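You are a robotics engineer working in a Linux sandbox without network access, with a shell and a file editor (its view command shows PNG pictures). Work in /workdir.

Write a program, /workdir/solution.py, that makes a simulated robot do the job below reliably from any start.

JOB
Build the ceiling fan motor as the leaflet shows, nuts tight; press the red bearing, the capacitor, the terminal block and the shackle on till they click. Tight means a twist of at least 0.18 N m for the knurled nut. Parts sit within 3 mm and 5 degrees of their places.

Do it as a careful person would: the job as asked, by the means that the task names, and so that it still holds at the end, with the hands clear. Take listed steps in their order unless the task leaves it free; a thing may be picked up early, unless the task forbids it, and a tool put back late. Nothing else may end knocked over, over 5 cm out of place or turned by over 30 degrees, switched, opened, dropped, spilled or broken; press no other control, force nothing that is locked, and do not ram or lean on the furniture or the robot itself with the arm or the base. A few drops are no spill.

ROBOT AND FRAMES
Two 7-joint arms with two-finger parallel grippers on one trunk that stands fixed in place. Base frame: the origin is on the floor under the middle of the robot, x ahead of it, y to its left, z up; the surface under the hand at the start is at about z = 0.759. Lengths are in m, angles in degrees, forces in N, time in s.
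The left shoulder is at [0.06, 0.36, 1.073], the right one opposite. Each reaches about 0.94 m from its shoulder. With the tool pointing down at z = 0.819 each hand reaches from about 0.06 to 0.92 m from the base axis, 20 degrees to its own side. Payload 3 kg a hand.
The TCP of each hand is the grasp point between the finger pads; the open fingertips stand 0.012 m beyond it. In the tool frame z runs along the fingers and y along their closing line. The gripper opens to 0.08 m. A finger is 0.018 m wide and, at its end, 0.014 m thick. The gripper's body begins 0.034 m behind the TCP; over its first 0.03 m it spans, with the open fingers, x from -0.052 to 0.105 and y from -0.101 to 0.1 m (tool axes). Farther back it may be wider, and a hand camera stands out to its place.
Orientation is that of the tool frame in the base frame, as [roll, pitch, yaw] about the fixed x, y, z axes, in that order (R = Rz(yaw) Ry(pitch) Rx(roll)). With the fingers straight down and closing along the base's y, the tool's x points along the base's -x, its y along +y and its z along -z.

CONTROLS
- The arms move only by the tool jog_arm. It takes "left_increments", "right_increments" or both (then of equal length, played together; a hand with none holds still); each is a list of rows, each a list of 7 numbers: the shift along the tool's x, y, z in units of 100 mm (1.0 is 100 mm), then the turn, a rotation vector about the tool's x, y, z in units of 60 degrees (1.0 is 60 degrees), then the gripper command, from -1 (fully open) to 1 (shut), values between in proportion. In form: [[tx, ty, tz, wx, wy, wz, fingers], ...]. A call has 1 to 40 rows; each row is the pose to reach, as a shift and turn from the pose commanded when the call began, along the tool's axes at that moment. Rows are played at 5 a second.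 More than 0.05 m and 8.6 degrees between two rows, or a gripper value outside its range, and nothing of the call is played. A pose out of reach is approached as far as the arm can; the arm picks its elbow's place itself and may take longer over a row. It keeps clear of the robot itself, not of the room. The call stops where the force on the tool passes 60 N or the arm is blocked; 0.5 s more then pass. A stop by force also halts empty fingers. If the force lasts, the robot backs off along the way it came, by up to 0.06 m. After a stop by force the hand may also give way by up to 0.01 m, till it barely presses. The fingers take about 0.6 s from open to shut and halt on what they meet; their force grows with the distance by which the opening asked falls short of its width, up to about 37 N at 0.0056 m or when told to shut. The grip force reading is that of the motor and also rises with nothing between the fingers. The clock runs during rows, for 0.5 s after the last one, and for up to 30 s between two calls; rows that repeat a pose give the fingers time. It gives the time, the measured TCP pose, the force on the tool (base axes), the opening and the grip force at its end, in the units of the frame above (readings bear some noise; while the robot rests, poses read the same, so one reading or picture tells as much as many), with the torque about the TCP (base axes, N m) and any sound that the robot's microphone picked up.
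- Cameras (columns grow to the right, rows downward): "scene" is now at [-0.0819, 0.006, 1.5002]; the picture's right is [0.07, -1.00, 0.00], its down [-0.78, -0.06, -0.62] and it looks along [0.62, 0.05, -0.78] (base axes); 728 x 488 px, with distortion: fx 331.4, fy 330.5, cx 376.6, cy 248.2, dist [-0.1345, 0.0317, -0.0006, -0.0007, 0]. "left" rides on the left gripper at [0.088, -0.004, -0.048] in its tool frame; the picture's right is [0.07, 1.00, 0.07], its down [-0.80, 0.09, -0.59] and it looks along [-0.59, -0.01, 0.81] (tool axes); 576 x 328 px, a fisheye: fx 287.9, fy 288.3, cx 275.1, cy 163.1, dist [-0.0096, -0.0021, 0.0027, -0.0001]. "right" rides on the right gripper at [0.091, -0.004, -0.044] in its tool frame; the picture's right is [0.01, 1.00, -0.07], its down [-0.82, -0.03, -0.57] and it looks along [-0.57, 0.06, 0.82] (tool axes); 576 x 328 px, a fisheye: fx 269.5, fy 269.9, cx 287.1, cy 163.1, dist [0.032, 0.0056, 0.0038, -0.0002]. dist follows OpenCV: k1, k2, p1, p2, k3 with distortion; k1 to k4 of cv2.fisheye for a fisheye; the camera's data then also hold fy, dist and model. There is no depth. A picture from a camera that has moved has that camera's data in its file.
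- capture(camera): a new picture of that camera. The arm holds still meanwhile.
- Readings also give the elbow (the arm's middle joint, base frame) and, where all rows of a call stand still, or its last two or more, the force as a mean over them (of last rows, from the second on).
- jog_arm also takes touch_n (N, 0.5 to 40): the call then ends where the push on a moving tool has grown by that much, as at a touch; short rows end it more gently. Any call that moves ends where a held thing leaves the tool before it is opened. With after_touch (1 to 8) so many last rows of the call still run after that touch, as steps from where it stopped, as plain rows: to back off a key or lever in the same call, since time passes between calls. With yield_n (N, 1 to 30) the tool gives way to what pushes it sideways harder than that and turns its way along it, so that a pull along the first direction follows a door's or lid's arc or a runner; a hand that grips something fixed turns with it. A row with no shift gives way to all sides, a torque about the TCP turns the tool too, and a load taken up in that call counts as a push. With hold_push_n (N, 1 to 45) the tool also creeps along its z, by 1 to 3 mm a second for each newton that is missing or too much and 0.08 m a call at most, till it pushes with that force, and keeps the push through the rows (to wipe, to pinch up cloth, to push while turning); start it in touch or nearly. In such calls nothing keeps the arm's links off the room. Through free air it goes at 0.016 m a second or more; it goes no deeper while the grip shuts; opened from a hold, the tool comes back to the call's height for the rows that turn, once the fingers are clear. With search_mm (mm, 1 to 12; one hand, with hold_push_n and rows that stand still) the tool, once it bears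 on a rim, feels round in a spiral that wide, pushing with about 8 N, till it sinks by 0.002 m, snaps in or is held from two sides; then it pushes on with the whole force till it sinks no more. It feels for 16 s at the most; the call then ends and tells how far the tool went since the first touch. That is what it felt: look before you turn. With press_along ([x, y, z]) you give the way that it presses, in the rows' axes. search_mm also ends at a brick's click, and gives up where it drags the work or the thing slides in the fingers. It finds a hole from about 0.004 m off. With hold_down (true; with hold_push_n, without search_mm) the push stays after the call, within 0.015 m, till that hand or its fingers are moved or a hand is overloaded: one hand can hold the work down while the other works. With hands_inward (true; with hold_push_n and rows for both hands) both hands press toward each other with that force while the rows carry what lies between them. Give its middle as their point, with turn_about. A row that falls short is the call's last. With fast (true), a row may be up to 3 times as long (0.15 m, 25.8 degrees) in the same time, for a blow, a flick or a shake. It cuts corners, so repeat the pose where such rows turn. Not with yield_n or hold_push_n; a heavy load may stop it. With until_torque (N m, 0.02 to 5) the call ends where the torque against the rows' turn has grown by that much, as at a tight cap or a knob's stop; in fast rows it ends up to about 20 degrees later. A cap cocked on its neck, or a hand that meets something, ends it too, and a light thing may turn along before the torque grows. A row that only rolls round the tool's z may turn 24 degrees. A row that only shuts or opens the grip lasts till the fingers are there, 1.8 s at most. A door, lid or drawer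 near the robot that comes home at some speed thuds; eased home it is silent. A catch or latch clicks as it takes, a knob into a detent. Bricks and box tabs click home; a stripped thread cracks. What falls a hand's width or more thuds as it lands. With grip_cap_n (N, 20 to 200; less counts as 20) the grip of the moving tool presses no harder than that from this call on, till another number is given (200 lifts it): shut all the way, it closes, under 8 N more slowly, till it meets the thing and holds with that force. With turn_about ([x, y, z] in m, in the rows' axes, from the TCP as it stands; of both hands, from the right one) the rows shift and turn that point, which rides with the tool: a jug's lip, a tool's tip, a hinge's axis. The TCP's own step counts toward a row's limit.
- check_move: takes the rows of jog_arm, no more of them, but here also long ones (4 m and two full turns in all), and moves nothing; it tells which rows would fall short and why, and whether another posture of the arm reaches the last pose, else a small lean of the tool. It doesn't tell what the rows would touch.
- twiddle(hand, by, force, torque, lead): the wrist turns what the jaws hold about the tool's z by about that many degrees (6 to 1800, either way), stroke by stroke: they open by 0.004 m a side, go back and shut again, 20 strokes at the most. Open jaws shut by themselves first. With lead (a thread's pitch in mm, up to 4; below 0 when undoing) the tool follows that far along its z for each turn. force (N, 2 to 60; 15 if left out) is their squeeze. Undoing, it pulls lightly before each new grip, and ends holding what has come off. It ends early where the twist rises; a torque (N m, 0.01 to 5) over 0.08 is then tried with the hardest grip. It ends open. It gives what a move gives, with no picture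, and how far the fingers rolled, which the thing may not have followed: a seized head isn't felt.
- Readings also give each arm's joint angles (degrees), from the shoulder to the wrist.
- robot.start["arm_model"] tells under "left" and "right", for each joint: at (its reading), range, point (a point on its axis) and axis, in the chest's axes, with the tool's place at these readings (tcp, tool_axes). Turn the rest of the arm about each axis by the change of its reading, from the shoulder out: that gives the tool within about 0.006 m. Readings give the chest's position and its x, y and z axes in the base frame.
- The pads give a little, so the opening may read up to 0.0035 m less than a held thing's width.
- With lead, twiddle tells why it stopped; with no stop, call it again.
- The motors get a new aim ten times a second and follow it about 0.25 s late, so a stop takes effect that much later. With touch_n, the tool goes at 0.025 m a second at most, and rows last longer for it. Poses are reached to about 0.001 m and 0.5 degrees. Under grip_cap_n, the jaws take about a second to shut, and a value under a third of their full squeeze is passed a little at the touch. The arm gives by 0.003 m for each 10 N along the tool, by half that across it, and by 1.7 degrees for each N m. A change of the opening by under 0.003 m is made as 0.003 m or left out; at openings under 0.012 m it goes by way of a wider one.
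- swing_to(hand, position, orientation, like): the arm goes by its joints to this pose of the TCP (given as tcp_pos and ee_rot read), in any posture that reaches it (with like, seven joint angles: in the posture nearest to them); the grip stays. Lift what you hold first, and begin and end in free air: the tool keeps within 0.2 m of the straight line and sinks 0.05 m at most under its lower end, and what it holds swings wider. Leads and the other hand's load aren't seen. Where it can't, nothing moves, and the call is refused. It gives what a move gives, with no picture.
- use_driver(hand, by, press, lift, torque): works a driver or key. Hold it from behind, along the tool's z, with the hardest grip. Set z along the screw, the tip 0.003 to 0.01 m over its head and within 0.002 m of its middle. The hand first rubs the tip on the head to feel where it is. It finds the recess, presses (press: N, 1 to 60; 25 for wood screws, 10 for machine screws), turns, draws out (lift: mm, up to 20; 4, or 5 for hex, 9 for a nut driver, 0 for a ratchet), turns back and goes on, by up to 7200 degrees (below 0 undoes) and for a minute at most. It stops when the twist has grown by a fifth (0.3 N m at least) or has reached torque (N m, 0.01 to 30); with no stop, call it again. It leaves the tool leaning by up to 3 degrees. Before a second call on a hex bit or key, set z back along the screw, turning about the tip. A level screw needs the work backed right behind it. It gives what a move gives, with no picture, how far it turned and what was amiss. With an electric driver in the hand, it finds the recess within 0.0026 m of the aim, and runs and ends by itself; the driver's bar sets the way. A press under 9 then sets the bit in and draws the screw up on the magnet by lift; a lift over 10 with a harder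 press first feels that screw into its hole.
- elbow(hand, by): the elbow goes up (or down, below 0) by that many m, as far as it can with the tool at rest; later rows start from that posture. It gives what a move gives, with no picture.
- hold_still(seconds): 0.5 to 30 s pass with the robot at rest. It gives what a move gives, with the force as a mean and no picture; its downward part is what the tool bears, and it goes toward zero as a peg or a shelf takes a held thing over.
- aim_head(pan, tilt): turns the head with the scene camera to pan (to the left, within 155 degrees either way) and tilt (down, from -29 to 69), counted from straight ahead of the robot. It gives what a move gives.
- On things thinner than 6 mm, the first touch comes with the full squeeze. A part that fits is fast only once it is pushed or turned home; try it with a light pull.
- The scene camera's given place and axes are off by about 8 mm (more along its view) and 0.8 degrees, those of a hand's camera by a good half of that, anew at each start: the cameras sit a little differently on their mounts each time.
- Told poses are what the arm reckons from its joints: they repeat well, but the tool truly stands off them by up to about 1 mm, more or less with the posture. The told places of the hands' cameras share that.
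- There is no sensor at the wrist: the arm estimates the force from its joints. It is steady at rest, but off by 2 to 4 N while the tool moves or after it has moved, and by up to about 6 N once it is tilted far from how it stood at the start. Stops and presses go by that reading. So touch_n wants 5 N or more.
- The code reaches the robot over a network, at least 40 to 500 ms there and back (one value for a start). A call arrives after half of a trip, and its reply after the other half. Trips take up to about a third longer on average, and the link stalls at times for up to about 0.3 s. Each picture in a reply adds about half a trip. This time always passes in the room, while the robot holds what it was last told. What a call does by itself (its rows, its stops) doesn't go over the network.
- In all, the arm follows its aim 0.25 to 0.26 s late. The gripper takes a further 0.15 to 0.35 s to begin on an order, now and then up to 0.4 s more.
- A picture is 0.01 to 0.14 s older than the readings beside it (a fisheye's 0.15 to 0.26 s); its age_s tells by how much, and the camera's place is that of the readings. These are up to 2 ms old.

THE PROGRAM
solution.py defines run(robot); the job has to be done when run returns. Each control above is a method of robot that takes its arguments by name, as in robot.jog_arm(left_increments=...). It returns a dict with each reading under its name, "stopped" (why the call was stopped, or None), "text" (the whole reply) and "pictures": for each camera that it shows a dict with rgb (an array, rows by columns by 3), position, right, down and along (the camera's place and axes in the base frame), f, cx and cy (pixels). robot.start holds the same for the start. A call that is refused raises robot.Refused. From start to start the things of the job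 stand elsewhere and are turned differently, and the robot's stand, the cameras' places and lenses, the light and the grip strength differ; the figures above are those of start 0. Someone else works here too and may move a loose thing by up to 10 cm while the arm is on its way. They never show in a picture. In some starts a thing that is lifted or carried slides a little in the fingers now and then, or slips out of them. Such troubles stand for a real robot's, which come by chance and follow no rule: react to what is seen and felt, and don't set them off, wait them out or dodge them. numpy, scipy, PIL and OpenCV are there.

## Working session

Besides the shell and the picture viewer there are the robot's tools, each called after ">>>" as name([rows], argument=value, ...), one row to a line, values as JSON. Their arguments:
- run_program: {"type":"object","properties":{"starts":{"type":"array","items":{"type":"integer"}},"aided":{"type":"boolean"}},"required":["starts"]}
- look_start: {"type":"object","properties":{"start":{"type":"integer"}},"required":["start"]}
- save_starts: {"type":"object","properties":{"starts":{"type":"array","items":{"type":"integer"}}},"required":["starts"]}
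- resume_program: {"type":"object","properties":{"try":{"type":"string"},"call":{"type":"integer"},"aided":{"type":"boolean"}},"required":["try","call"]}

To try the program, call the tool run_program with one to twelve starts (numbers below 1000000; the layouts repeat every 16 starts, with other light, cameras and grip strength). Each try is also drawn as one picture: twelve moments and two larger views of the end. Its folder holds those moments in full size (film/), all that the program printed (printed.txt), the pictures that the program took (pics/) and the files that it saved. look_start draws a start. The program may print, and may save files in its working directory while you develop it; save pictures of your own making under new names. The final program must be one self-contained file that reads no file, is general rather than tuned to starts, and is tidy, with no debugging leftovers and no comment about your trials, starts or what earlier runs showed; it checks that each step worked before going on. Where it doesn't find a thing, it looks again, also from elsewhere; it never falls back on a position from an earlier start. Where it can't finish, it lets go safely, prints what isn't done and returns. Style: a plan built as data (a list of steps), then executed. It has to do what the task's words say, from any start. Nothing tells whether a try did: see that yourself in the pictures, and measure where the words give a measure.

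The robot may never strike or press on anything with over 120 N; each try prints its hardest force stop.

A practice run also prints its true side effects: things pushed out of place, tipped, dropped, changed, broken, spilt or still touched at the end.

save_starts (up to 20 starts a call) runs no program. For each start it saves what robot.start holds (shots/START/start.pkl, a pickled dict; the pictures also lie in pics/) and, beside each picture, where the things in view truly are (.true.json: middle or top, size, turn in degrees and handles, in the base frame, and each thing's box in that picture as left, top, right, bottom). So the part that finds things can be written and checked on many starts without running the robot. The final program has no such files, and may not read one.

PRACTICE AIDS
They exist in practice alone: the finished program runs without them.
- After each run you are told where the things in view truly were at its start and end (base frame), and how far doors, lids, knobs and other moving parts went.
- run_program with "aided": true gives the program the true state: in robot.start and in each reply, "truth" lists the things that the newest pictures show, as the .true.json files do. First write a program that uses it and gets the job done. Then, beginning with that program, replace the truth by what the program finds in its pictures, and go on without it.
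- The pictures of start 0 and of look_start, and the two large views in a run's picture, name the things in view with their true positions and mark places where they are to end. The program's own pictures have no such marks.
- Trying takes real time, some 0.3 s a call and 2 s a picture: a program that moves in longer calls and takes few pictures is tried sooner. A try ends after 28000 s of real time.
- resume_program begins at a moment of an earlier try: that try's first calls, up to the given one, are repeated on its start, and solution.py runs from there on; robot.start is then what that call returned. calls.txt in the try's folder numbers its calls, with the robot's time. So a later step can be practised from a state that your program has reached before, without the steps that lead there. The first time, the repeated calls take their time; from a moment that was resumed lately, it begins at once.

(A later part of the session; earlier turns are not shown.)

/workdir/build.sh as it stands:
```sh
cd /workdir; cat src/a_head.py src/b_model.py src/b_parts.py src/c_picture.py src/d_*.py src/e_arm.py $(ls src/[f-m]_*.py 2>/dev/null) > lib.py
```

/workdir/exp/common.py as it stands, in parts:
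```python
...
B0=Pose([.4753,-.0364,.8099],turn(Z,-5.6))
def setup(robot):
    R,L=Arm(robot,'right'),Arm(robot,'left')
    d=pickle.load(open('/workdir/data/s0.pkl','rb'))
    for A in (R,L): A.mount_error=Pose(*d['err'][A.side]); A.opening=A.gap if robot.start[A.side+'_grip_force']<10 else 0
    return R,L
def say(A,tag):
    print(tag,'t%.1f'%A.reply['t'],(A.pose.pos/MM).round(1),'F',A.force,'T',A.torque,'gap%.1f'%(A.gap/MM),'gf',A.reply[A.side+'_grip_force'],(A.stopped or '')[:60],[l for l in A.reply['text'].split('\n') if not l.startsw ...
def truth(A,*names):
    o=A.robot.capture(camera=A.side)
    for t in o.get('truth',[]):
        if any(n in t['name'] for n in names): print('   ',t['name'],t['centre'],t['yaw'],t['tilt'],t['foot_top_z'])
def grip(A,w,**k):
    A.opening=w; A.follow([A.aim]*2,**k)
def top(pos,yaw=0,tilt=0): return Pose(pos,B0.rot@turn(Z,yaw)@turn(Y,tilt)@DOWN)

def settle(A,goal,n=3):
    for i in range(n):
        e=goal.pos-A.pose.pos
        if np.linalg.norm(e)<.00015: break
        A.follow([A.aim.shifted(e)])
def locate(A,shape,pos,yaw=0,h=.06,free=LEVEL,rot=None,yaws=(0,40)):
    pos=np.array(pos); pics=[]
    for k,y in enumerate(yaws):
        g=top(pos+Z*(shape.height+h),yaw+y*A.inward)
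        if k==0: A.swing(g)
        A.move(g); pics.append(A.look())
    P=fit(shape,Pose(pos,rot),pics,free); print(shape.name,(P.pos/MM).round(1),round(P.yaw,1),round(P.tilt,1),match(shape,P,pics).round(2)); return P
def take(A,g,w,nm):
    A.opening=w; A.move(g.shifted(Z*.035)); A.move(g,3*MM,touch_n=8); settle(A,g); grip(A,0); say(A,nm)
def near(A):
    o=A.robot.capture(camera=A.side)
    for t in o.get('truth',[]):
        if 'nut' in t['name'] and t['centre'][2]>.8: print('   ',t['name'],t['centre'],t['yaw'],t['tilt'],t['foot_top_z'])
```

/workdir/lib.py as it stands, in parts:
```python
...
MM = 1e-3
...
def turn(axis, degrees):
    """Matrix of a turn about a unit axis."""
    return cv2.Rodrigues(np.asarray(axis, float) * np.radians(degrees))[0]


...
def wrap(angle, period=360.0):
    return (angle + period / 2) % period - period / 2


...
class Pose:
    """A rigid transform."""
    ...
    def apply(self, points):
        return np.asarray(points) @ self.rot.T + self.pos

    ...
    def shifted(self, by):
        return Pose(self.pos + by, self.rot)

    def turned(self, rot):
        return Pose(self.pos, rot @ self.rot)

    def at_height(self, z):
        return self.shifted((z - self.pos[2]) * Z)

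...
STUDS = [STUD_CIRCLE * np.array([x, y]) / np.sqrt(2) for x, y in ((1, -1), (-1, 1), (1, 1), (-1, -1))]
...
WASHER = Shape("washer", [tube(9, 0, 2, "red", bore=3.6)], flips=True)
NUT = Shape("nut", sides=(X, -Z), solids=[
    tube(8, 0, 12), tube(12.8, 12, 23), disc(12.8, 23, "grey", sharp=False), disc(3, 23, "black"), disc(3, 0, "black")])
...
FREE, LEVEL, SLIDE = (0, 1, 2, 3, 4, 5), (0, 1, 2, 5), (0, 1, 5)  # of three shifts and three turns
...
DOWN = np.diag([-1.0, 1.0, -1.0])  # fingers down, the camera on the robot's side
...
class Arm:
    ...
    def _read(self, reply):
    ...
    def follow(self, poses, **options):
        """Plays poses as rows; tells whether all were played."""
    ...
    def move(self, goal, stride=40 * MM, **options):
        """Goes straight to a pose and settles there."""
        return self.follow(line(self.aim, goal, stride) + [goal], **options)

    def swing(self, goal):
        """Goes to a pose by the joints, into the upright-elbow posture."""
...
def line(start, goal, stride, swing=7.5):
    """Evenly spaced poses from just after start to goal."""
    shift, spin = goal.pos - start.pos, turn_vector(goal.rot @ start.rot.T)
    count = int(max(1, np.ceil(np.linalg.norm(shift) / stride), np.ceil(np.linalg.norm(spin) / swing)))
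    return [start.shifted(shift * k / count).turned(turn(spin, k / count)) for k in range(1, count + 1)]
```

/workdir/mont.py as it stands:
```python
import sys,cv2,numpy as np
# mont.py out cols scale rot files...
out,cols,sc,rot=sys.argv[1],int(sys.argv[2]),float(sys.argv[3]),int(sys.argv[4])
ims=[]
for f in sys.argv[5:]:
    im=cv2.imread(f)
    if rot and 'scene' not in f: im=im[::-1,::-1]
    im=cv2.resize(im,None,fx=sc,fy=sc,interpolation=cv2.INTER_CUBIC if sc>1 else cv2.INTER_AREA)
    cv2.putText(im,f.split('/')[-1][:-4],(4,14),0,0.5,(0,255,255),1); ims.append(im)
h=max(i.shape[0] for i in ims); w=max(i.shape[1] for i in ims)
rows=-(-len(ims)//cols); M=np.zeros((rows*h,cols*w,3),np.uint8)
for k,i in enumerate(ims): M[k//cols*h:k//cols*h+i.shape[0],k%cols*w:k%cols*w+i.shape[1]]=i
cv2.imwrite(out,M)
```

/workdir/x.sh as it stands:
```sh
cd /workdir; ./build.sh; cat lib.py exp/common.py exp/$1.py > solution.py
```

>>> resume_program(try="013_start0", call=203, aided=true)

```text
start 0: the program ran to its end; ended at 433 s after 54 calls; force stops 0; side effects: cf nut0 is still touched; picture: runs/014_start0/film.png
truly, at the start (base frame, m): rotor ring middle [0.569, -0.259, 0.776], turned -96.0 degrees; rewound stator middle [0.555, -0.429, 0.828], turned -96.0 degrees; brass spacer middle [0.443, -0.31, 0.773], turned -96.0 degrees; blue sealed bearing middle [0.449, -0.255, 0.773], turned -96.0 degrees; upper motor cover middle [0.51, 0.423, 0.787], turned -36.0 degrees; red fibre washer middle [0.567, 0.161, 0.777], turned 171.0 degrees; red fibre washer middle [0.557, 0.118, 0.777], turned -160.0 degrees; red fibre washer middle [0.52, 0.168, 0.777], turned 171.0 degrees; red fibre washer middle [0.51, 0.12, 0.777], turned -15.0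 degrees; black nylon collar middle [0.357, -0.503, 0.771], turned -64.0 degrees; capacitor carrier middle [0.377, -0.243, 0.786], turned -96.0 degrees; red sealed bearing middle [0.455, -0.195, 0.773], turned -96.0 degrees; knurled nut middle [0.409, 0.229, 0.779], turned 176.0 degrees; knurled nut middle [0.355, 0.126, 0.779], turned 67.0 degrees; knurled nut middle [0.367, 0.192, 0.779], turned -47.0 degrees; knurled nut middle [0.368, 0.151, 0.779], turned -144.0 degrees
truly, at the end (base frame, m): rewound stator middle [0.476, -0.036, 0.847], turned -96.0 degrees; upper motor cover middle [0.477, -0.037, 0.831], turned -6.0 degrees; red fibre washer middle [0.568, 0.161, 0.777], turned 171.0 degrees; red fibre washer middle [0.557, 0.119, 0.777], turned -160.0 degrees; red fibre washer middle [0.418, 0.035, 0.819], turned 122.0 degrees; red fibre washer middle [0.51, 0.121, 0.777], turned -15.0 degrees; black nylon collar middle [0.357, -0.503, 0.771], turned -64.0 degrees; capacitor carrier middle [0.376, -0.243, 0.786], turned -96.0 degrees; knurled nut middle [0.419, 0.035, 0.836], turned -62.0 degrees; knurled nut middle [0.355, 0.126, 0.779], turned 67.0 degrees; knurled nut middle [0.367, 0.192, 0.779], turned -47.0 degrees; knurled nut middle [0.368, 0.151, 0.779], turned -144.0 degrees; can capacitor middle [0.422, -0.363, 0.782], turned -41.0 degrees; terminal block middle [0.459, -0.405, 0.777], turned -152.0 degrees; hanging shackle middle [0.446, -0.47, 0.78], turned -156.0 degrees; lower motor cover middle [0.476, -0.036, 0.806], turned -96.0 degrees
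nut [409.6 229.3 768. ] 4.1 0.0 [0.55]
nut t370.9 [409.5 228.9 790.5] F [0.6 0.8 0.1] T [-0.05  0.1   0.15] gap25.2 gf 37.0  []
over t379.3 [416.9  34.6 860.5] F [ 1.4  0.4 -0.4] T [ 0.06  0.14 -0.03] gap25.2 gf 37.0  []
    knurled nut [0.416, 0.035, 0.849] -179.0 0 [0.838, 0.861]
touch t383.4 [417.1  34.8 848.8] F [ 1.1 -0.6  0.3] T [0.23 0.13 0.08] gap24.8 gf 37.1 stopped in row 14 (left hand): the force on the tool changed []
    knurled nut [0.417, 0.035, 0.837] -179.0 0 [0.826, 0.849]
turn t385.9 [416.6  34.3 848.7] F [-3.8 -1.2  6.9] T [0.16 0.06 0.  ] gap24.8 gf 37.2  []
    knurled nut [0.417, 0.035, 0.837] 80.0 0 [0.825, 0.848]
back t391.9 [416.7  34.7 846.8] F [ 0.7 -1.3 -0.3] T [ 0.14  0.1  -0.07] gap24.8 gf 37.4  []
turn t394.0 [416.6  34.6 846.5] F [-0.9  1.3  4.6] T [ 0.12  0.06 -0.06] gap24.8 gf 36.8  []
    knurled nut [0.417, 0.035, 0.837] -20.0 0 [0.825, 0.848]
back t399.9 [417.   34.8 845.3] F [0.8 0.  0.7] T [ 0.08 -0.08 -0.1 ] gap24.8 gf 37.1  []
turn t402.0 [416.6  34.7 844.8] F [-0.2  0.4  2.9] T [ 0.09  0.04 -0.13] gap24.8 gf 37.0  []
    knurled nut [0.417, 0.035, 0.836] -118.0 0 [0.825, 0.848]
back t407.7 [417.2  35.2 843.5] F [-0.7 -1.2  0.7] T [0.06 0.09 0.06] gap25.2 gf 37.2  []
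turn t409.8 [416.6  34.7 843.4] F [2.1 1.7 4.1] T [0.02 0.23 0.01] gap25.2 gf 37.1  []
    knurled nut [0.417, 0.035, 0.836] 142.0 0 [0.825, 0.848]
back t415.9 [416.9  35.  842.3] F [ 0.5 -0.1  0.8] T [-0.11  0.03 -0.05] gap25.2 gf 36.7  []
turn t418.0 [416.5  35.  842. ] F [0.1 1.4 4.5] T [-0.01  0.03  0.09] gap25.2 gf 37.5  []
    knurled nut [0.417, 0.035, 0.836] 42.0 0 [0.824, 0.847]
back t424.1 [415.2  35.1 841. ] F [-6.3  2.   4.2] T [-0.18  0.04 -0.07] gap25.6 gf 37.2  []
turn t426.2 [418.2  37.8 840.7] F [-0.1 10.6  3.9] T [-0.11  0.04  0.02] gap25.6 gf 36.7  []
    knurled nut [0.418, 0.035, 0.836] -59.0 0 [0.824, 0.847]
back t432.4 [415.3  35.  840.5] F [-6.   0.5  2.7] T [-0.01  0.05 -0.11] gap25.9 gf 36.8  []
    upper motor cover [0.477, -0.037, 0.831] -6.0 0 [0.812, 0.85]
```

```bash
cd /workdir && grep -n "383\.[0-9] s" runs/014_start0/calls.txt; cat > exp/e7.py <<'EOF'
def run(robot):
    R,L=setup(robot); say(L,'s'); print(L.pose.yaw)
    for by in (100,200,900,1800,100,100):
        L._read(robot.twiddle(hand='left',by=by,lead=1,torque=.25)); say(L,'tw'); print(L.pose.yaw); near(L)
        L.aim=L.pose; L.opening=L.gap
        L.move(Pose(L.aim.pos,top([0,0,0],5).rot))
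    grip(L,0); say(L,'grip')
    for k in range(8):
        L.follow([L.aim.turned(turn(Z,-1))]); say(L,'1deg'); print(L.pose.yaw)
    near(L)
    truth(L,'upper')
EOF
./x.sh e7
```

```text
225:225 383.4 s jog_arm
226:226 383.7 s capture
```

>>> resume_program(try="014_start0", call=225, aided=true)

```text
start 0: the program ran to its end; ended at 610 s after 31 calls; force stops 0; side effects: cf nut0 is still touched; picture: runs/015_start0/film.png
truly, at the start (base frame, m): rotor ring middle [0.569, -0.259, 0.776], turned -96.0 degrees; rewound stator middle [0.555, -0.429, 0.828], turned -96.0 degrees; brass spacer middle [0.443, -0.31, 0.773], turned -96.0 degrees; blue sealed bearing middle [0.449, -0.255, 0.773], turned -96.0 degrees; upper motor cover middle [0.51, 0.423, 0.787], turned -36.0 degrees; red fibre washer middle [0.567, 0.161, 0.777], turned 171.0 degrees; red fibre washer middle [0.557, 0.118, 0.777], turned -160.0 degrees; red fibre washer middle [0.52, 0.168, 0.777], turned 171.0 degrees; red fibre washer middle [0.51, 0.12, 0.777], turned -15.0 degrees; black nylon collar middle [0.357, -0.503, 0.771], turned -64.0 degrees; capacitor carrier middle [0.377, -0.243, 0.786], turned -96.0 degrees; red sealed bearing middle [0.455, -0.195, 0.773], turned -96.0 degrees; knurled nut middle [0.409, 0.229, 0.779], turned 176.0 degrees; knurled nut middle [0.355, 0.126, 0.779], turned 67.0 degrees; knurled nut middle [0.367, 0.192, 0.779], turned -47.0 degrees; knurled nut middle [0.368, 0.151, 0.779], turned -144.0 degrees
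truly, at the end (base frame, m): rewound stator middle [0.472, -0.038, 0.847], turned -96.0 degrees; upper motor cover middle [0.472, -0.039, 0.831], turned -9.0 degrees; red fibre washer middle [0.568, 0.161, 0.777], turned 171.0 degrees; red fibre washer middle [0.557, 0.119, 0.777], turned -160.0 degrees; red fibre washer middle [0.418, 0.036, 0.819], turned 119.0 degrees; red fibre washer middle [0.51, 0.121, 0.777], turned -15.0 degrees; black nylon collar middle [0.357, -0.503, 0.771], turned -64.0 degrees; capacitor carrier middle [0.376, -0.243, 0.786], turned -96.0 degrees; knurled nut middle [0.419, 0.036, 0.832], turned -105.0 degrees; knurled nut middle [0.355, 0.126, 0.779], turned 67.0 degrees; knurled nut middle [0.367, 0.192, 0.779], turned -47.0 degrees; knurled nut middle [0.368, 0.151, 0.779], turned -144.0 degrees; can capacitor middle [0.422, -0.363, 0.782], turned -41.0 degrees; terminal block middle [0.459, -0.405, 0.777], turned -152.0 degrees; hanging shackle middle [0.446, -0.47, 0.78], turned -156.0 degrees; lower motor cover middle [0.473, -0.038, 0.806], turned -99.0 degrees
s t383.4 [417.   34.8 849. ] F [ 1.1 -0.6  0.3] T [0.23 0.13 0.08] gap24.8 gf 37.2 stopped in row 14 (left hand): the force on the tool changed []
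179.5
tw t391.9 [416.7  34.1 848.6] F [ 1.   0.4 -0.2] T [0.1  0.14 0.04] gap39.2 gf 0.0  ['fingers rolled: 100.0', 'strokes: 2']
79.4
    knurled nut [0.417, 0.035, 0.837] 81.0 0 [0.825, 0.848]
tw t425.3 [418.4  35.3 848.5] F [-0.3  0.9  1. ] T [-0.08 -0.08  0.01] gap40.0 gf 0.1  ['fingers rolled: 200.0', 'strokes: 5']
78.1
    knurled nut [0.419, 0.035, 0.836] -147.0 0 [0.825, 0.848]
tw t496.7 [418.6  34.9 848.9] F [0.7 1.  0.4] T [-0.1   0.08 -0.04] gap40.0 gf 0.2  ['fingers rolled: 583.0', 'strokes: 9']
55.5
    knurled nut [0.419, 0.035, 0.835] -20.0 0 [0.823, 0.846]
tw t567.9 [418.4  35.6 847.6] F [ 0.4  0.1 -1.2] T [ 0.1   0.07 -0.12] gap38.9 gf 0.1  ['fingers rolled: 580.0', 'strokes: 9']
56.39999999999999
    knurled nut [0.418, 0.036, 0.833] 101.0 0 [0.821, 0.844]
tw t581.4 [418.5  35.9 847.5] F [ 0.6  0.5 -0.9] T [ 0.    0.16 -0.04] gap38.9 gf 0.1  ['fingers rolled: 100.0', 'strokes: 2']
79.00000000000001
    knurled nut [0.418, 0.036, 0.833] 3.0 0 [0.821, 0.844]
tw t594.2 [418.4  35.5 847.6] F [ 1.4 -0.1  0.5] T [ 0.02  0.16 -0.07] gap39.2 gf 0.1  ['fingers rolled: 100.0', 'strokes: 2']
79.7
    knurled nut [0.419, 0.036, 0.832] -97.0 0 [0.821, 0.844]
grip t600.1 [418.4  36.  847.2] F [1.5 0.2 0.1] T [ 0.    0.13 -0.01] gap24.8 gf 37.1  []
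1deg t601.2 [418.4  36.  847.2] F [ 1.3 -0.1  0.2] T [ 0.04  0.13 -0.08] gap24.8 gf 36.8  []
178.4
1deg t602.2 [418.4  36.  847.2] F [ 1.6  0.1 -0.2] T [ 0.02  0.19 -0.02] gap24.8 gf 37.1  []
177.4
1deg t603.2 [418.4  36.  847.2] F [ 1.5 -0.2 -0.3] T [ 0.12  0.16 -0.07] gap24.8 gf 36.9  []
176.4
1deg t604.3 [418.4  36.  847.2] F [1. 0. 0.] T [0.1  0.11 0.  ] gap24.8 gf 37.2  []
175.4
1deg t605.3 [418.4  36.  847.2] F [ 1.1  0.1 -0.1] T [ 0.12  0.07 -0.05] gap24.8 gf 37.2  []
174.4
1deg t606.3 [418.4  36.  847.2] F [0.8 0.1 0.2] T [ 0.19  0.07 -0.07] gap24.8 gf 36.7  []
173.4
1deg t607.4 [418.4  36.  847.2] F [ 0.5 -0.3  0. ] T [ 0.23  0.   -0.03] gap24.8 gf 37.5  []
172.4
1deg t608.5 [418.4  36.  847.2] F [ 0.6 -0.5  0.1] T [ 0.24  0.01 -0.09] gap24.8 gf 37.6  []
171.4
    knurled nut [0.419, 0.036, 0.832] -105.0 0 [0.821, 0.844]
    upper motor cover [0.472, -0.039, 0.831] -9.0 0 [0.812, 0.85]
```

```bash
cd /workdir && cat > exp/e8.py <<'EOF'
def run(robot):
    R,L=setup(robot); say(L,'s'); L.aim=L.aim.shifted(-Z*.0003); total=0; base=L.aim
    def at(a,total): return base.turned(turn(Z,-a)).shifted(-Z*MM*total/360)
    def tz(n=5):
        v=[]
        for i in range(n): L._read(robot.hold_still(seconds=.5)); v.append(L.torque[2])
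        return np.round(v,2)
    for k in range(30):
        ok=L.follow([at(a,total+a) for a in (20,40,60,80,100)],until_torque=.25)
        print(k,total,'t%.1f'%L.reply['t'],round(L.pose.yaw,1),(L.pose.pos/MM).round(1),L.force,L.torque[2],L.stopped)
        if not ok: break
        total+=100
        L.opening=.034; L.follow([L.aim]+[at(a,total) for a in (80,60,40,20,0)]); L.opening=0; L.follow([L.aim])
    near(L); print(tz())
    grip(L,.034); L.move(at(0,total)); print('open',tz()); L.move(at(10,total)); print('open',tz()); grip(L,0); print('shut',tz())
    for k in range(16):
        L.follow([L.aim.turned(turn(Z,-3))]); h='heard' in L.reply['text']; v=tz(); print(round(L.pose.yaw,1),v.mean().round(2),L.force,h)
        if k%4==3: near(L)
    truth(L,'upper')
EOF
./x.sh e8
```

```text
(no output)
```

>>> resume_program(try="014_start0", call=225, aided=true)

```text
start 0: the program ran to its end; ended at 683 s after 198 calls; force stops 0; side effects: cf nut0 is still touched; picture: runs/016_start0/film.png
truly, at the start (base frame, m): rotor ring middle [0.569, -0.259, 0.776], turned -96.0 degrees; rewound stator middle [0.555, -0.429, 0.828], turned -96.0 degrees; brass spacer middle [0.443, -0.31, 0.773], turned -96.0 degrees; blue sealed bearing middle [0.449, -0.255, 0.773], turned -96.0 degrees; upper motor cover middle [0.51, 0.423, 0.787], turned -36.0 degrees; red fibre washer middle [0.567, 0.161, 0.777], turned 171.0 degrees; red fibre washer middle [0.557, 0.118, 0.777], turned -160.0 degrees; red fibre washer middle [0.52, 0.168, 0.777], turned 171.0 degrees; red fibre washer middle [0.51, 0.12, 0.777], turned -15.0 degrees; black nylon collar middle [0.357, -0.503, 0.771], turned -64.0 degrees; capacitor carrier middle [0.377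, -0.243, 0.786], turned -96.0 degrees; red sealed bearing middle [0.455, -0.195, 0.773], turned -96.0 degrees; knurled nut middle [0.409, 0.229, 0.779], turned 176.0 degrees; knurled nut middle [0.355, 0.126, 0.779], turned 67.0 degrees; knurled nut middle [0.367, 0.192, 0.779], turned -47.0 degrees; knurled nut middle [0.368, 0.151, 0.779], turned -144.0 degrees
truly, at the end (base frame, m): rewound stator middle [0.476, -0.036, 0.847], turned -96.0 degrees; upper motor cover middle [0.475, -0.036, 0.834], turned -6.0 degrees; red fibre washer middle [0.568, 0.161, 0.777], turned 171.0 degrees; red fibre washer middle [0.557, 0.119, 0.777], turned -160.0 degrees; red fibre washer middle [0.418, 0.035, 0.818], turned 123.0 degrees; red fibre washer middle [0.51, 0.121, 0.777], turned -15.0 degrees; black nylon collar middle [0.357, -0.503, 0.771], turned -64.0 degrees; capacitor carrier middle [0.376, -0.243, 0.786], turned -96.0 degrees; knurled nut middle [0.417, 0.035, 0.831], turned -21.0 degrees; knurled nut middle [0.355, 0.126, 0.779], turned 67.0 degrees; knurled nut middle [0.367, 0.192, 0.779], turned -47.0 degrees; knurled nut middle [0.368, 0.151, 0.779], turned -144.0 degrees; can capacitor middle [0.422, -0.363, 0.782], turned -41.0 degrees; terminal block middle [0.459, -0.405, 0.777], turned -152.0 degrees; hanging shackle middle [0.446, -0.47, 0.78], turned -156.0 degrees; lower motor cover middle [0.475, -0.036, 0.806], turned -96.0 degrees
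7.9] [0.9 0.9 0.3] 0.01 None
4 400 t409.9 79.3 [416.8  35.  847.8] [2.4 0.7 0.6] -0.01 None
5 500 t415.5 79.4 [416.8  34.9 847.4] [2.  1.4 1.1] -0.03 None
6 600 t421.1 79.3 [416.8  34.6 847.1] [ 0.4  0.5 -0.6] -0.02 None
7 700 t426.7 79.3 [416.7  35.1 846.8] [ 0.6  0.2 -0.4] 0.05 None
8 800 t432.2 79.3 [416.7  35.  846.6] [1.5 1.4 1. ] -0.04 None
9 900 t438.4 79.3 [416.9  34.7 846.2] [ 0.3 -0.1  0.9] 0.0 None
10 1000 t444.2 79.3 [416.9  34.9 846.1] [1.4 1.1 0.5] -0.01 None
11 1100 t449.7 79.4 [417.   34.9 845.9] [ 2.   0.2 -0.3] 0.03 None
12 1200 t455.2 79.3 [416.6  34.9 845.3] [ 0.6  0.2 -0.6] -0.1 None
13 1300 t460.7 79.3 [416.7  35.1 845. ] [0.3 1.3 0.6] -0.01 None
14 1400 t466.5 79.3 [416.7  35.4 844.6] [ 0.2 -0.8  0.7] 0.03 None
15 1500 t472.6 79.4 [416.8  34.9 844.6] [ 1.5 -0.2  0. ] -0.15 None
16 1600 t478.3 79.3 [416.4  35.2 843.9] [0.6 0.  0.4] -0.07 None
17 1700 t484.5 79.3 [416.7  35.3 844. ] [0.1 0.9 1.1] -0.06 None
18 1800 t490.3 79.4 [416.5  35.1 843.2] [ 0.8 -0.3 -0.2] -0.07 None
19 1900 t496.0 79.4 [416.7  34.9 843. ] [ 1.5 -1.1  0.1] -0.07 None
20 2000 t501.4 79.1 [416.7  34.9 842.8] [ 0.6 -0.7  1.4] -0.05 None
21 2100 t507.6 79.3 [416.5  34.9 842.3] [-0.4  0.8  0.6] 0.05 None
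22 2200 t513.9 79.3 [416.5  34.7 842.2] [-0.5 -0.6  0.3] -0.01 None
23 2300 t519.8 108.7 [417.3  35.  842.4] [0.1 0.7 0.2] -0.11 stopped in row 5 (left hand): the torque grew by the amount asked; the commanded pose is now the measured one
    knurled nut [0.417, 0.035, 0.831] -9.0 0 [0.819, 0.842]
[-0.16 -0.18 -0.14 -0.2  -0.17]
open [0.02 0.   0.01 0.01 0.01]
open [-0.11 -0.09 -0.11 -0.11 -0.11]
shut [-0.11 -0.14 -0.1  -0.12 -0.11]
166.2 -0.13 [ 0.7  0.6 -0.2] False
163.4 -0.13 [ 1.2  0.2 -0.3] False
160.4 -0.09 [ 1.   0.9 -0.1] False
157.3 -0.11 [ 1.1  1.1 -0.4] False
    knurled nut [0.417, 0.035, 0.831] -21.0 0 [0.819, 0.842]
154.5 0.01 [ 0.7  0.6 -1.3] False
151.3 -0.09 [ 0.6  0.2 -1.4] False
148.2 -0.13 [ 0.8 -0.2 -1.1] False
145.4 0.12 [ 1.6 -0.5 -0.7] False
    knurled nut [0.417, 0.035, 0.831] -21.0 0 [0.819, 0.842]
142.8 0.24 [ 1.8 -0.2 -0.2] False
140.1 0.39 [2.6 0.  0.5] False
136.9 0.34 [ 1.9 -0.3  0.1] False
133.9 0.21 [ 1.6 -0.7 -0.5] False
    knurled nut [0.417, 0.035, 0.831] -21.0 0 [0.819, 0.842]
130.7 0.11 [ 0.9 -0.8 -0.3] False
127.5 0.07 [0.7 0.2 0.2] False
124.5 0.03 [1.  2.4 0.9] False
121.3 -0.04 [1.6 0.  1. ] False
    knurled nut [0.417, 0.035, 0.831] -21.0 0 [0.819, 0.842]
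    upper motor cover [0.475, -0.036, 0.834] -6.0 3 [0.808, 0.861]
```

```bash
cd /workdir && grep -E " 5(0[5-9]|1[0-9])\.[0-9] s" runs/016_start0/calls.txt; cat > exp/e9.py <<'EOF'
def run(robot):
    R,L=setup(robot); say(L,'s')
    def rep():
        o=robot.capture(camera='left'); s=''
        for t in o['truth']:
            if ('nut' in t['name'] or 'upper' in t['name'] or 'washer' in t['name']) and t['centre'][2]>.8: s+=f" {t['name'][-5:]} {t['yaw']} {t['tilt']} {t['foot_top_z']}"
        print(round(L.aim.yaw,1),'lag',round(wrap(L.pose.yaw-L.aim.yaw),1),L.torque[2],L.force[2],L.gap*1000,'heard' in L.reply['text'],s)
    L.follow([L.aim.turned(turn(Z,-20))]); rep()
    for k in range(30):
        L.follow([L.aim.turned(turn(Z,-3))]); rep()
EOF
./x.sh e9
```

```text
290 505.3 s jog_arm
291 507.6 s jog_arm
292 509.8 s jog_arm
293 511.2 s jog_arm
294 513.9 s jog_arm
295 516.1 s jog_arm
296 517.6 s jog_arm
297 519.8 s jog_arm
```

>>> resume_program(try="016_start0", call=296, aided=true)

```text
start 0: the program ran to its end; ended at 567 s after 64 calls; force stops 0; side effects: cf top is still touched; cf nut0 is still touched; picture: runs/017_start0/film.png
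truly, at the start (base frame, m): rotor ring middle [0.569, -0.259, 0.776], turned -96.0 degrees; rewound stator middle [0.555, -0.429, 0.828], turned -96.0 degrees; brass spacer middle [0.443, -0.31, 0.773], turned -96.0 degrees; blue sealed bearing middle [0.449, -0.255, 0.773], turned -96.0 degrees; upper motor cover middle [0.51, 0.423, 0.787], turned -36.0 degrees; red fibre washer middle [0.567, 0.161, 0.777], turned 171.0 degrees; red fibre washer middle [0.557, 0.118, 0.777], turned -160.0 degrees; red fibre washer middle [0.52, 0.168, 0.777], turned 171.0 degrees; red fibre washer middle [0.51, 0.12, 0.777], turned -15.0 degrees; black nylon collar middle [0.357, -0.503, 0.771], turned -64.0 degrees; capacitor carrier middle [0.377, -0.243, 0.786], turned -96.0 degrees; red sealed bearing middle [0.455, -0.195, 0.773], turned -96.0 degrees; knurled nut middle [0.409, 0.229, 0.779], turned 176.0 degrees; knurled nut middle [0.355, 0.126, 0.779], turned 67.0 degrees; knurled nut middle [0.367, 0.192, 0.779], turned -47.0 degrees; knurled nut middle [0.368, 0.151, 0.779], turned -144.0 degrees
truly, at the end (base frame, m): rewound stator middle [0.475, -0.036, 0.847], turned -96.0 degrees; upper motor cover middle [0.475, -0.036, 0.834], turned -6.0 degrees; red fibre washer middle [0.568, 0.161, 0.777], turned 171.0 degrees; red fibre washer middle [0.557, 0.119, 0.777], turned -160.0 degrees; red fibre washer middle [0.418, 0.035, 0.818], turned 123.0 degrees; red fibre washer middle [0.51, 0.121, 0.777], turned -15.0 degrees; black nylon collar middle [0.357, -0.503, 0.771], turned -64.0 degrees; capacitor carrier middle [0.376, -0.243, 0.786], turned -96.0 degrees; knurled nut middle [0.417, 0.035, 0.831], turned -21.0 degrees; knurled nut middle [0.355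, 0.126, 0.779], turned 67.0 degrees; knurled nut middle [0.367, 0.192, 0.779], turned -47.0 degrees; knurled nut middle [0.368, 0.151, 0.779], turned -144.0 degrees; can capacitor middle [0.422, -0.363, 0.782], turned -41.0 degrees; terminal block middle [0.459, -0.405, 0.777], turned -152.0 degrees; hanging shackle middle [0.446, -0.47, 0.78], turned -156.0 degrees; lower motor cover middle [0.475, -0.036, 0.806], turned -96.0 degrees
 False  cover -6.0 3 [0.809, 0.86] asher 123.0 3 [0.816, 0.819] d nut -5.0 0 [0.819, 0.842]
126.4 lag 0.3 -0.02 0.0 24.5 False  cover -6.0 3 [0.808, 0.86] asher 123.0 3 [0.816, 0.819] d nut -8.0 0 [0.819, 0.842]
123.4 lag 0.2 0.02 0.0 24.5 False  cover -6.0 3 [0.808, 0.86] asher 123.0 3 [0.816, 0.819] d nut -11.0 0 [0.819, 0.842]
120.4 lag 0.1 0.01 0.1 24.5 False  cover -6.0 3 [0.808, 0.86] asher 123.0 3 [0.816, 0.819] d nut -14.0 0 [0.819, 0.842]
117.4 lag 0.2 0.07 0.2 24.5 False  cover -6.0 3 [0.808, 0.861] asher 123.0 3 [0.816, 0.819] d nut -17.0 0 [0.819, 0.842]
114.4 lag 0.0 0.08 0.2 24.5 False  cover -6.0 3 [0.808, 0.861] asher 123.0 3 [0.816, 0.819] d nut -20.0 0 [0.819, 0.842]
111.4 lag 0.5 0.4 0.1 24.5 False  cover -6.0 3 [0.808, 0.861] asher 123.0 3 [0.816, 0.819] d nut -21.0 0 [0.819, 0.842]
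108.4 lag 0.9 0.46 1.0 24.8 False  cover -6.0 3 [0.808, 0.861] asher 123.0 3 [0.816, 0.819] d nut -21.0 0 [0.819, 0.842]
105.4 lag 0.7 0.25 0.4 24.8 False  cover -6.0 3 [0.808, 0.861] asher 123.0 3 [0.816, 0.819] d nut -21.0 0 [0.819, 0.842]
102.4 lag 0.5 0.16 0.1 25.2 False  cover -6.0 3 [0.808, 0.861] asher 123.0 3 [0.816, 0.819] d nut -21.0 0 [0.819, 0.842]
99.4 lag 0.5 0.2 -0.1 25.2 False  cover -6.0 3 [0.808, 0.861] asher 123.0 3 [0.816, 0.819] d nut -21.0 0 [0.819, 0.842]
96.4 lag 0.2 0.14 -0.4 25.2 False  cover -6.0 3 [0.808, 0.861] asher 123.0 3 [0.816, 0.819] d nut -21.0 0 [0.819, 0.842]
93.4 lag 0.2 0.12 1.8 24.8 False  cover -6.0 3 [0.808, 0.861] asher 123.0 3 [0.816, 0.819] d nut -21.0 0 [0.819, 0.842]
90.4 lag 0.2 -0.04 -0.3 24.8 False  cover -6.0 3 [0.808, 0.861] asher 123.0 3 [0.816, 0.819] d nut -21.0 0 [0.819, 0.842]
87.4 lag 0.0 -0.1 -0.6 24.5 False  cover -6.0 3 [0.808, 0.861] asher 123.0 3 [0.816, 0.819] d nut -21.0 0 [0.819, 0.842]
84.4 lag 0.5 0.13 -1.0 24.5 False  cover -6.0 3 [0.808, 0.861] asher 123.0 3 [0.816, 0.819] d nut -21.0 0 [0.819, 0.842]
81.4 lag 0.5 0.18 -0.3 24.5 False  cover -6.0 3 [0.808, 0.861] asher 123.0 3 [0.816, 0.819] d nut -21.0 0 [0.819, 0.842]
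78.4 lag 0.6 0.24 0.5 24.8 False  cover -6.0 3 [0.808, 0.861] asher 123.0 3 [0.816, 0.819] d nut -21.0 0 [0.819, 0.842]
75.4 lag 0.5 0.22 0.4 24.8 False  cover -6.0 3 [0.808, 0.86] asher 123.0 3 [0.816, 0.819] d nut -21.0 0 [0.819, 0.842]
72.4 lag 0.4 0.21 0.1 25.2 False  cover -6.0 3 [0.808, 0.86] asher 123.0 3 [0.816, 0.819] d nut -21.0 0 [0.819, 0.842]
69.4 lag 0.3 0.15 2.4 25.2 False  cover -6.0 3 [0.808, 0.86] asher 123.0 3 [0.816, 0.819] d nut -21.0 0 [0.819, 0.842]
```

```bash
cd /workdir && head -12 runs/017_start0/printed.txt; cd runs/017_start0/pics; python /workdir/mont.py /workdir/v/a.png 2 1.4 1 $(ls *left.png | sed -n '1p;12p;18p;30p')
```

```text
s t517.6 [417.3  35.1 842.6] F [-0.3  0.7  0. ] T [-0.01 -0.06 -0.06] gap24.5 gf 37.1  []
159.4 lag 0.3 -0.1 -0.4 24.5 False  cover -6.0 2 [0.809, 0.857] asher 123.0 2 [0.817, 0.819] d nut 25.0 0 [0.819, 0.842]
156.4 lag 0.1 -0.01 -0.5 24.5 False  cover -6.0 2 [0.809, 0.858] asher 123.0 2 [0.817, 0.819] d nut 22.0 0 [0.819, 0.842]
153.4 lag 0.1 -0.01 -0.4 24.5 False  cover -6.0 2 [0.809, 0.858] asher 123.0 2 [0.817, 0.819] d nut 19.0 0 [0.819, 0.842]
150.4 lag 0.1 0.0 -1.0 24.5 False  cover -6.0 2 [0.809, 0.858] asher 123.0 2 [0.817, 0.819] d nut 16.0 0 [0.819, 0.842]
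147.4 lag 0.0 0.03 0.0 24.5 False  cover -6.0 2 [0.809, 0.859] asher 123.0 2 [0.817, 0.819] d nut 13.0 0 [0.819, 0.842]
144.4 lag 0.1 -0.05 0.3 24.5 False  cover -6.0 2 [0.809, 0.859] asher 123.0 2 [0.817, 0.819] d nut 10.0 0 [0.819, 0.842]
141.4 lag 0.0 -0.09 0.0 24.5 False  cover -6.0 2 [0.809, 0.859] asher 123.0 2 [0.817, 0.819] d nut 7.0 0 [0.819, 0.842]
138.4 lag 0.3 -0.08 0.1 24.5 False  cover -6.0 2 [0.809, 0.859] asher 123.0 2 [0.817, 0.819] d nut 4.0 0 [0.819, 0.842]
135.4 lag 0.2 -0.01 -0.1 24.5 False  cover -6.0 3 [0.809, 0.859] asher 123.0 2 [0.817, 0.819] d nut 1.0 0 [0.819, 0.842]
132.4 lag 0.3 -0.05 0.0 24.5 False  cover -6.0 3 [0.809, 0.86] asher 123.0 2 [0.817, 0.819] d nut -2.0 0 [0.819, 0.842]
129.4 lag 0.2 -0.11 0.6 24.5 False  cover -6.0 3 [0.809, 0.86] asher 123.0 3 [0.816, 0.819] d nut -5.0 0 [0.819, 0.842]
```

View /workdir/v/a.png

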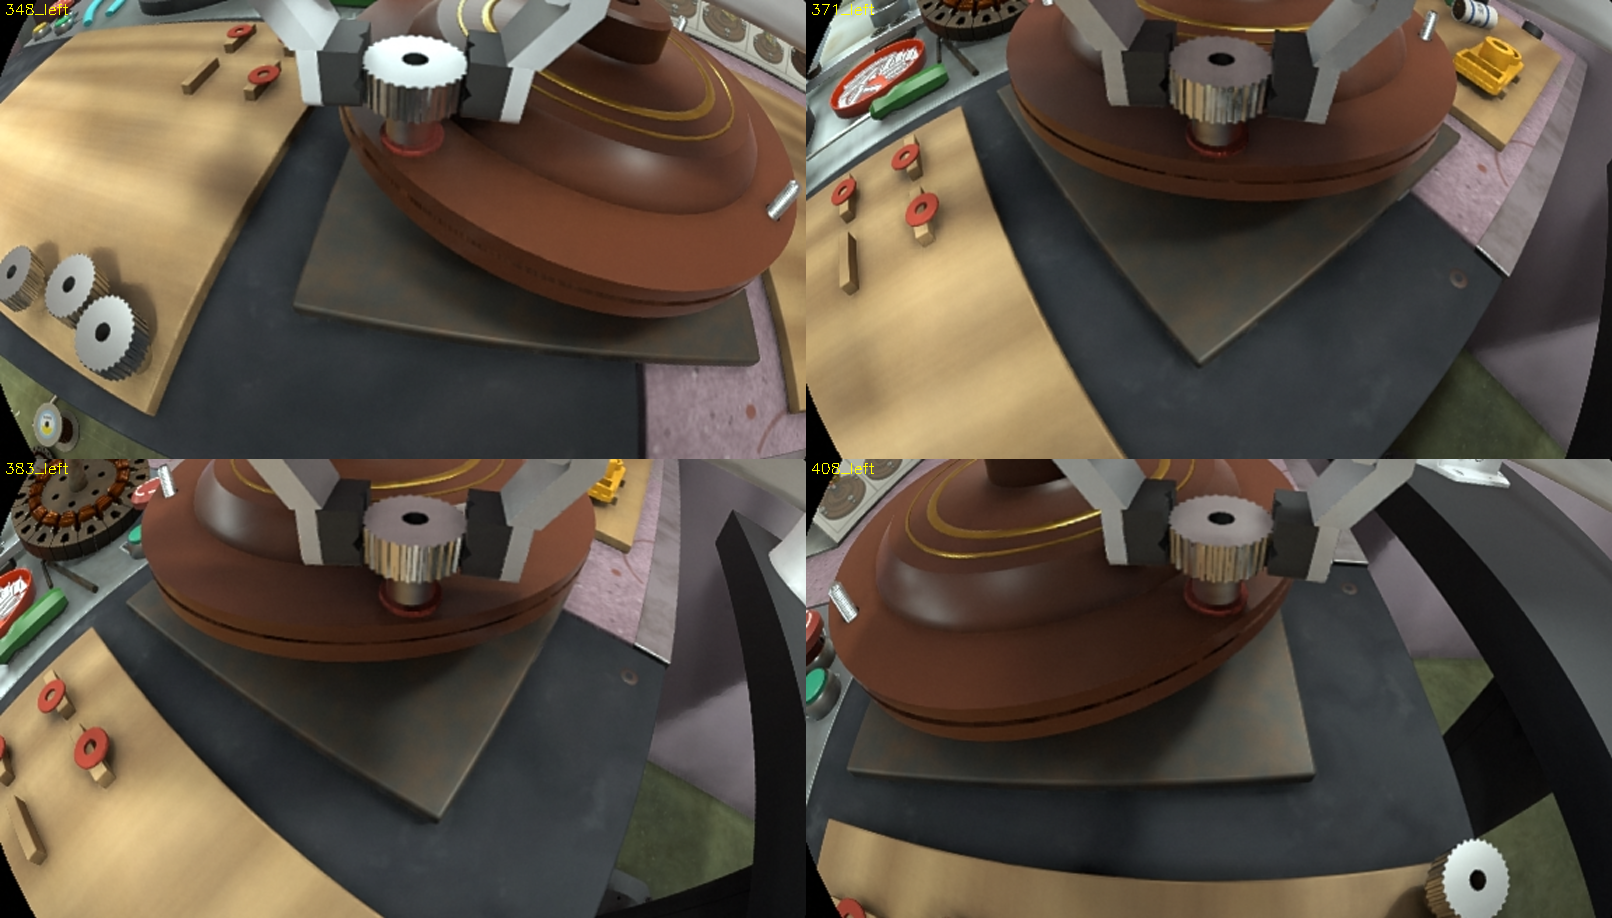

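```bash
cd /workdir
cat > exp/e10.py <<'EOF'
def up(A): A.move(A.aim.at_height(.96))
def go(A,g): up(A); A.move(g.at_height(.96)) if abs(wrap(A.aim.yaw-g.yaw))<100 else A.swing(g.at_height(.96))
def state(A):
    o=A.robot.capture(camera=A.side); s=''
    for t in o['truth']:
        if ('nut' in t['name'] or 'upper' in t['name']) and t['centre'][2]>.8: s+=f" {t['name'][-3:]} {t['yaw']:.0f} {t['foot_top_z']}"
    return s
def run(robot):
    R,L=setup(robot)
    S=[B0.apply([*s*MM,0]) for s in STUDS]; YAW=[135,-45,-135,45]; PUT=[-20,-45,-135,45]
    L.swing(top([.409,.229,.96]))
    for k,pos in ((0,[.568,.161,.776]),(2,[.557,.119,.776]),(3,[.51,.121,.776])):
        go(L,top(pos)); grip(L,.08); P=locate(L,WASHER,pos,h=.04,free=SLIDE)
        take(L,top(P.pos+Z*.009),.03,'washer')
        g=top(S[k]+Z*(.025+.009+.003),PUT[k]+(20 if k==0 else 0)); go(L,g); L.move(g); settle(L,g)
        L.move(L.aim.shifted(-Z*.03),1*MM,touch_n=6); say(L,'touch'); grip(L,.028)
    for k,pos,yaw in ((0,[.409,.229,.768],0),(1,[.367,.192,.768],-90),(2,[.355,.126,.768],60),(3,[.368,.151,.768],0)):
        go(L,top(pos)); grip(L,.08); P=locate(L,NUT,pos,h=.04,free=SLIDE)
        take(L,top(P.pos+Z*.0225,yaw),.036,'nut')
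        g=top(S[k]+Z*(.025+.0225+.003),PUT[k]+(20 if k==0 else 0)); go(L,g); L.move(g); settle(L,g)
        L.move(L.aim.shifted(-Z*.03),1*MM,touch_n=6); say(L,'touch'); grip(L,.034)
    up(L); print(state(L)); L.swing(Pose([.47,.36,1.0],DOWN))
    total=[0]*4
    def screw(k,n,slow):
        A=R if STUDS[k][1]<0 else L
        def at(a,t): return top(S[k]+Z*(.0158+.0235-t/360*MM),YAW[k]+50-a)
        grip(A,.034); A.swing(at(0,0).at_height(.96)); A.move(at(0,total[k]),15*MM); settle(A,at(0,total[k]))
        for i in range(n):
            A.opening=0; A.follow([A.aim]); y=A.pose.yaw
            ok=A.follow([at(a,total[k]+a) for a in np.arange(100,0,-slow)[::-1]],until_torque=.3)
            total[k]+=-wrap(A.pose.yaw-y)
            if not ok or i==n-1: print(k,round(total[k]),ok,A.torque[2],'heard' in A.reply['text'],state(A))
            A.opening=.034; A.follow([A.aim]+line(A.aim,at(0,total[k]),1,20 if ok else 8))
            if not ok: break
        up(A); A.swing(Pose([.47,-.33*A.inward,1.0],DOWN))
    for k in range(4): screw(k,17,20)
    for r in range(7):
        for k in range(4): screw(k,1,5)
EOF
./x.sh e10
```

```text
(no output)
```

>>> resume_program(try="013_start0", call=203, aided=true)

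```text
start 0: the program ran to its end; ended at 1683 s after 690 calls; force stops 0; side effects: none; picture: runs/018_start0/film.png
truly, at the start (base frame, m): rotor ring middle [0.569, -0.259, 0.776], turned -96.0 degrees; rewound stator middle [0.555, -0.429, 0.828], turned -96.0 degrees; brass spacer middle [0.443, -0.31, 0.773], turned -96.0 degrees; blue sealed bearing middle [0.449, -0.255, 0.773], turned -96.0 degrees; upper motor cover middle [0.51, 0.423, 0.787], turned -36.0 degrees; red fibre washer middle [0.567, 0.161, 0.777], turned 171.0 degrees; red fibre washer middle [0.557, 0.118, 0.777], turned -160.0 degrees; red fibre washer middle [0.52, 0.168, 0.777], turned 171.0 degrees; red fibre washer middle [0.51, 0.12, 0.777], turned -15.0 degrees; black nylon collar middle [0.357, -0.503, 0.771], turned -64.0 degrees; capacitor carrier middle [0.377, -0.243, 0.786], turned -96.0 degrees; red sealed bearing middle [0.455, -0.195, 0.773], turned -96.0 degrees; knurled nut middle [0.409, 0.229, 0.779], turned 176.0 degrees; knurled nut middle [0.355, 0.126, 0.779], turned 67.0 degrees; knurled nut middle [0.367, 0.192, 0.779], turned -47.0 degrees; knurled nut middle [0.368, 0.151, 0.779], turned -144.0 degrees
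truly, at the end (base frame, m): rewound stator middle [0.475, -0.036, 0.847], turned -96.0 degrees; upper motor cover middle [0.475, -0.036, 0.831], turned -6.0 degrees; red fibre washer middle [0.533, -0.108, 0.819], turned 152.0 degrees; red fibre washer middle [0.569, 0.042, 0.768], turned 72.0 degrees; red fibre washer middle [0.417, 0.035, 0.819], turned 123.0 degrees; red fibre washer middle [0.404, -0.095, 0.819], turned 28.0 degrees; black nylon collar middle [0.357, -0.503, 0.771], turned -64.0 degrees; capacitor carrier middle [0.376, -0.243, 0.786], turned -96.0 degrees; knurled nut middle [0.402, 0.135, 0.779], turned 176.0 degrees; knurled nut middle [0.546, 0.022, 0.831], turned -8.0 degrees; knurled nut middle [0.417, 0.035, 0.831], turned -38.0 degrees; knurled nut middle [0.404, -0.094, 0.831], turned -105.0 degrees; can capacitor middle [0.422, -0.363, 0.782], turned -41.0 degrees; terminal block middle [0.459, -0.405, 0.777], turned -152.0 degrees; hanging shackle middle [0.446, -0.47, 0.78], turned -156.0 degrees; motor parts board middle [0.486, -0.334, 0.773], turned -96.0 degrees
truly, parts that move: right start button slides from 0 (shut) to 4 (open) mm: -0 at the start, -0 to -0 on the way, -0 at the end
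ut -107 [0.82, 0.843] nut -98 [0.821, 0.844]
2 1902 True 0.0 False  ver -6 [0.812, 0.85] nut 132 [0.82, 0.843] nut -107 [0.82, 0.843] nut -98 [0.821, 0.844]
3 1902 True 0.36 False  ver -6 [0.812, 0.85] nut 132 [0.82, 0.843] nut -107 [0.82, 0.843] nut 162 [0.82, 0.843]
0 913 True 0.14 False  ver -6 [0.812, 0.85] nut 132 [0.82, 0.843] nut -107 [0.82, 0.843] nut 162 [0.82, 0.843]
1 2004 True -0.09 False  ver -6 [0.812, 0.85] nut 132 [0.82, 0.843] nut 153 [0.82, 0.843] nut 162 [0.82, 0.843]
2 2002 True -0.08 False  ver -6 [0.812, 0.85] nut 32 [0.82, 0.843] nut 153 [0.82, 0.843] nut 162 [0.82, 0.843]
3 2002 True 0.21 False  ver -6 [0.812, 0.85] nut 32 [0.82, 0.843] nut 153 [0.82, 0.843] nut 63 [0.82, 0.843]
0 1013 True 0.16 False  ver -6 [0.812, 0.85] nut 32 [0.82, 0.843] nut 153 [0.82, 0.843] nut 63 [0.82, 0.843]
1 2104 True -0.01 False  ver -6 [0.812, 0.85] nut 32 [0.82, 0.843] nut 53 [0.82, 0.843] nut 63 [0.82, 0.843]
2 2102 True -0.02 False  ver -6 [0.812, 0.85] nut -68 [0.82, 0.843] nut 53 [0.82, 0.843] nut 63 [0.82, 0.843]
3 2102 True 0.26 False  ver -6 [0.812, 0.85] nut -68 [0.82, 0.843] nut 53 [0.82, 0.843] nut -38 [0.82, 0.843]
0 1113 True 0.29 False  ver -6 [0.812, 0.85] nut -68 [0.82, 0.843] nut 53 [0.82, 0.843] nut -38 [0.82, 0.843]
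1 2204 True 0.13 False  ver -6 [0.812, 0.85] nut -68 [0.82, 0.843] nut -39 [0.82, 0.843] nut -38 [0.82, 0.843]
2 2202 True -0.03 False  ver -6 [0.812, 0.85] nut -168 [0.82, 0.843] nut -39 [0.82, 0.843] nut -38 [0.82, 0.843]
3 2162 False 0.19 False  ver -6 [0.812, 0.85] nut -168 [0.82, 0.843] nut -39 [0.82, 0.843] nut -99 [0.82, 0.843]
0 1212 True 0.27 False  ver -6 [0.812, 0.85] nut -168 [0.82, 0.843] nut -39 [0.82, 0.843] nut -99 [0.82, 0.843]
1 2204 False -0.01 False  ver -6 [0.812, 0.85] nut -168 [0.82, 0.843] nut -39 [0.82, 0.843] nut -99 [0.82, 0.843]
2 2302 True -0.07 False  ver -6 [0.812, 0.85] nut 92 [0.819, 0.842] nut -39 [0.82, 0.843] nut -99 [0.82, 0.843]
3 2170 False 0.21 False  ver -6 [0.812, 0.85] nut 92 [0.819, 0.842] nut -38 [0.82, 0.843] nut -106 [0.82, 0.843]
0 1312 True 0.16 False  ver -6 [0.812, 0.85] nut 92 [0.819, 0.842] nut -38 [0.82, 0.843] nut -105 [0.82, 0.843]
1 2206 False -0.18 False  ver -6 [0.812, 0.85] nut 92 [0.819, 0.842] nut -38 [0.82, 0.843] nut -106 [0.82, 0.843]
2 2402 True -0.09 False  ver -6 [0.812, 0.85] nut -8 [0.819, 0.842] nut -38 [0.82, 0.843] nut -106 [0.82, 0.843]
3 2172 False 0.26 False  ver -6 [0.812, 0.85] nut -8 [0.819, 0.842] nut -38 [0.82, 0.843] nut -106 [0.82, 0.843]
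```

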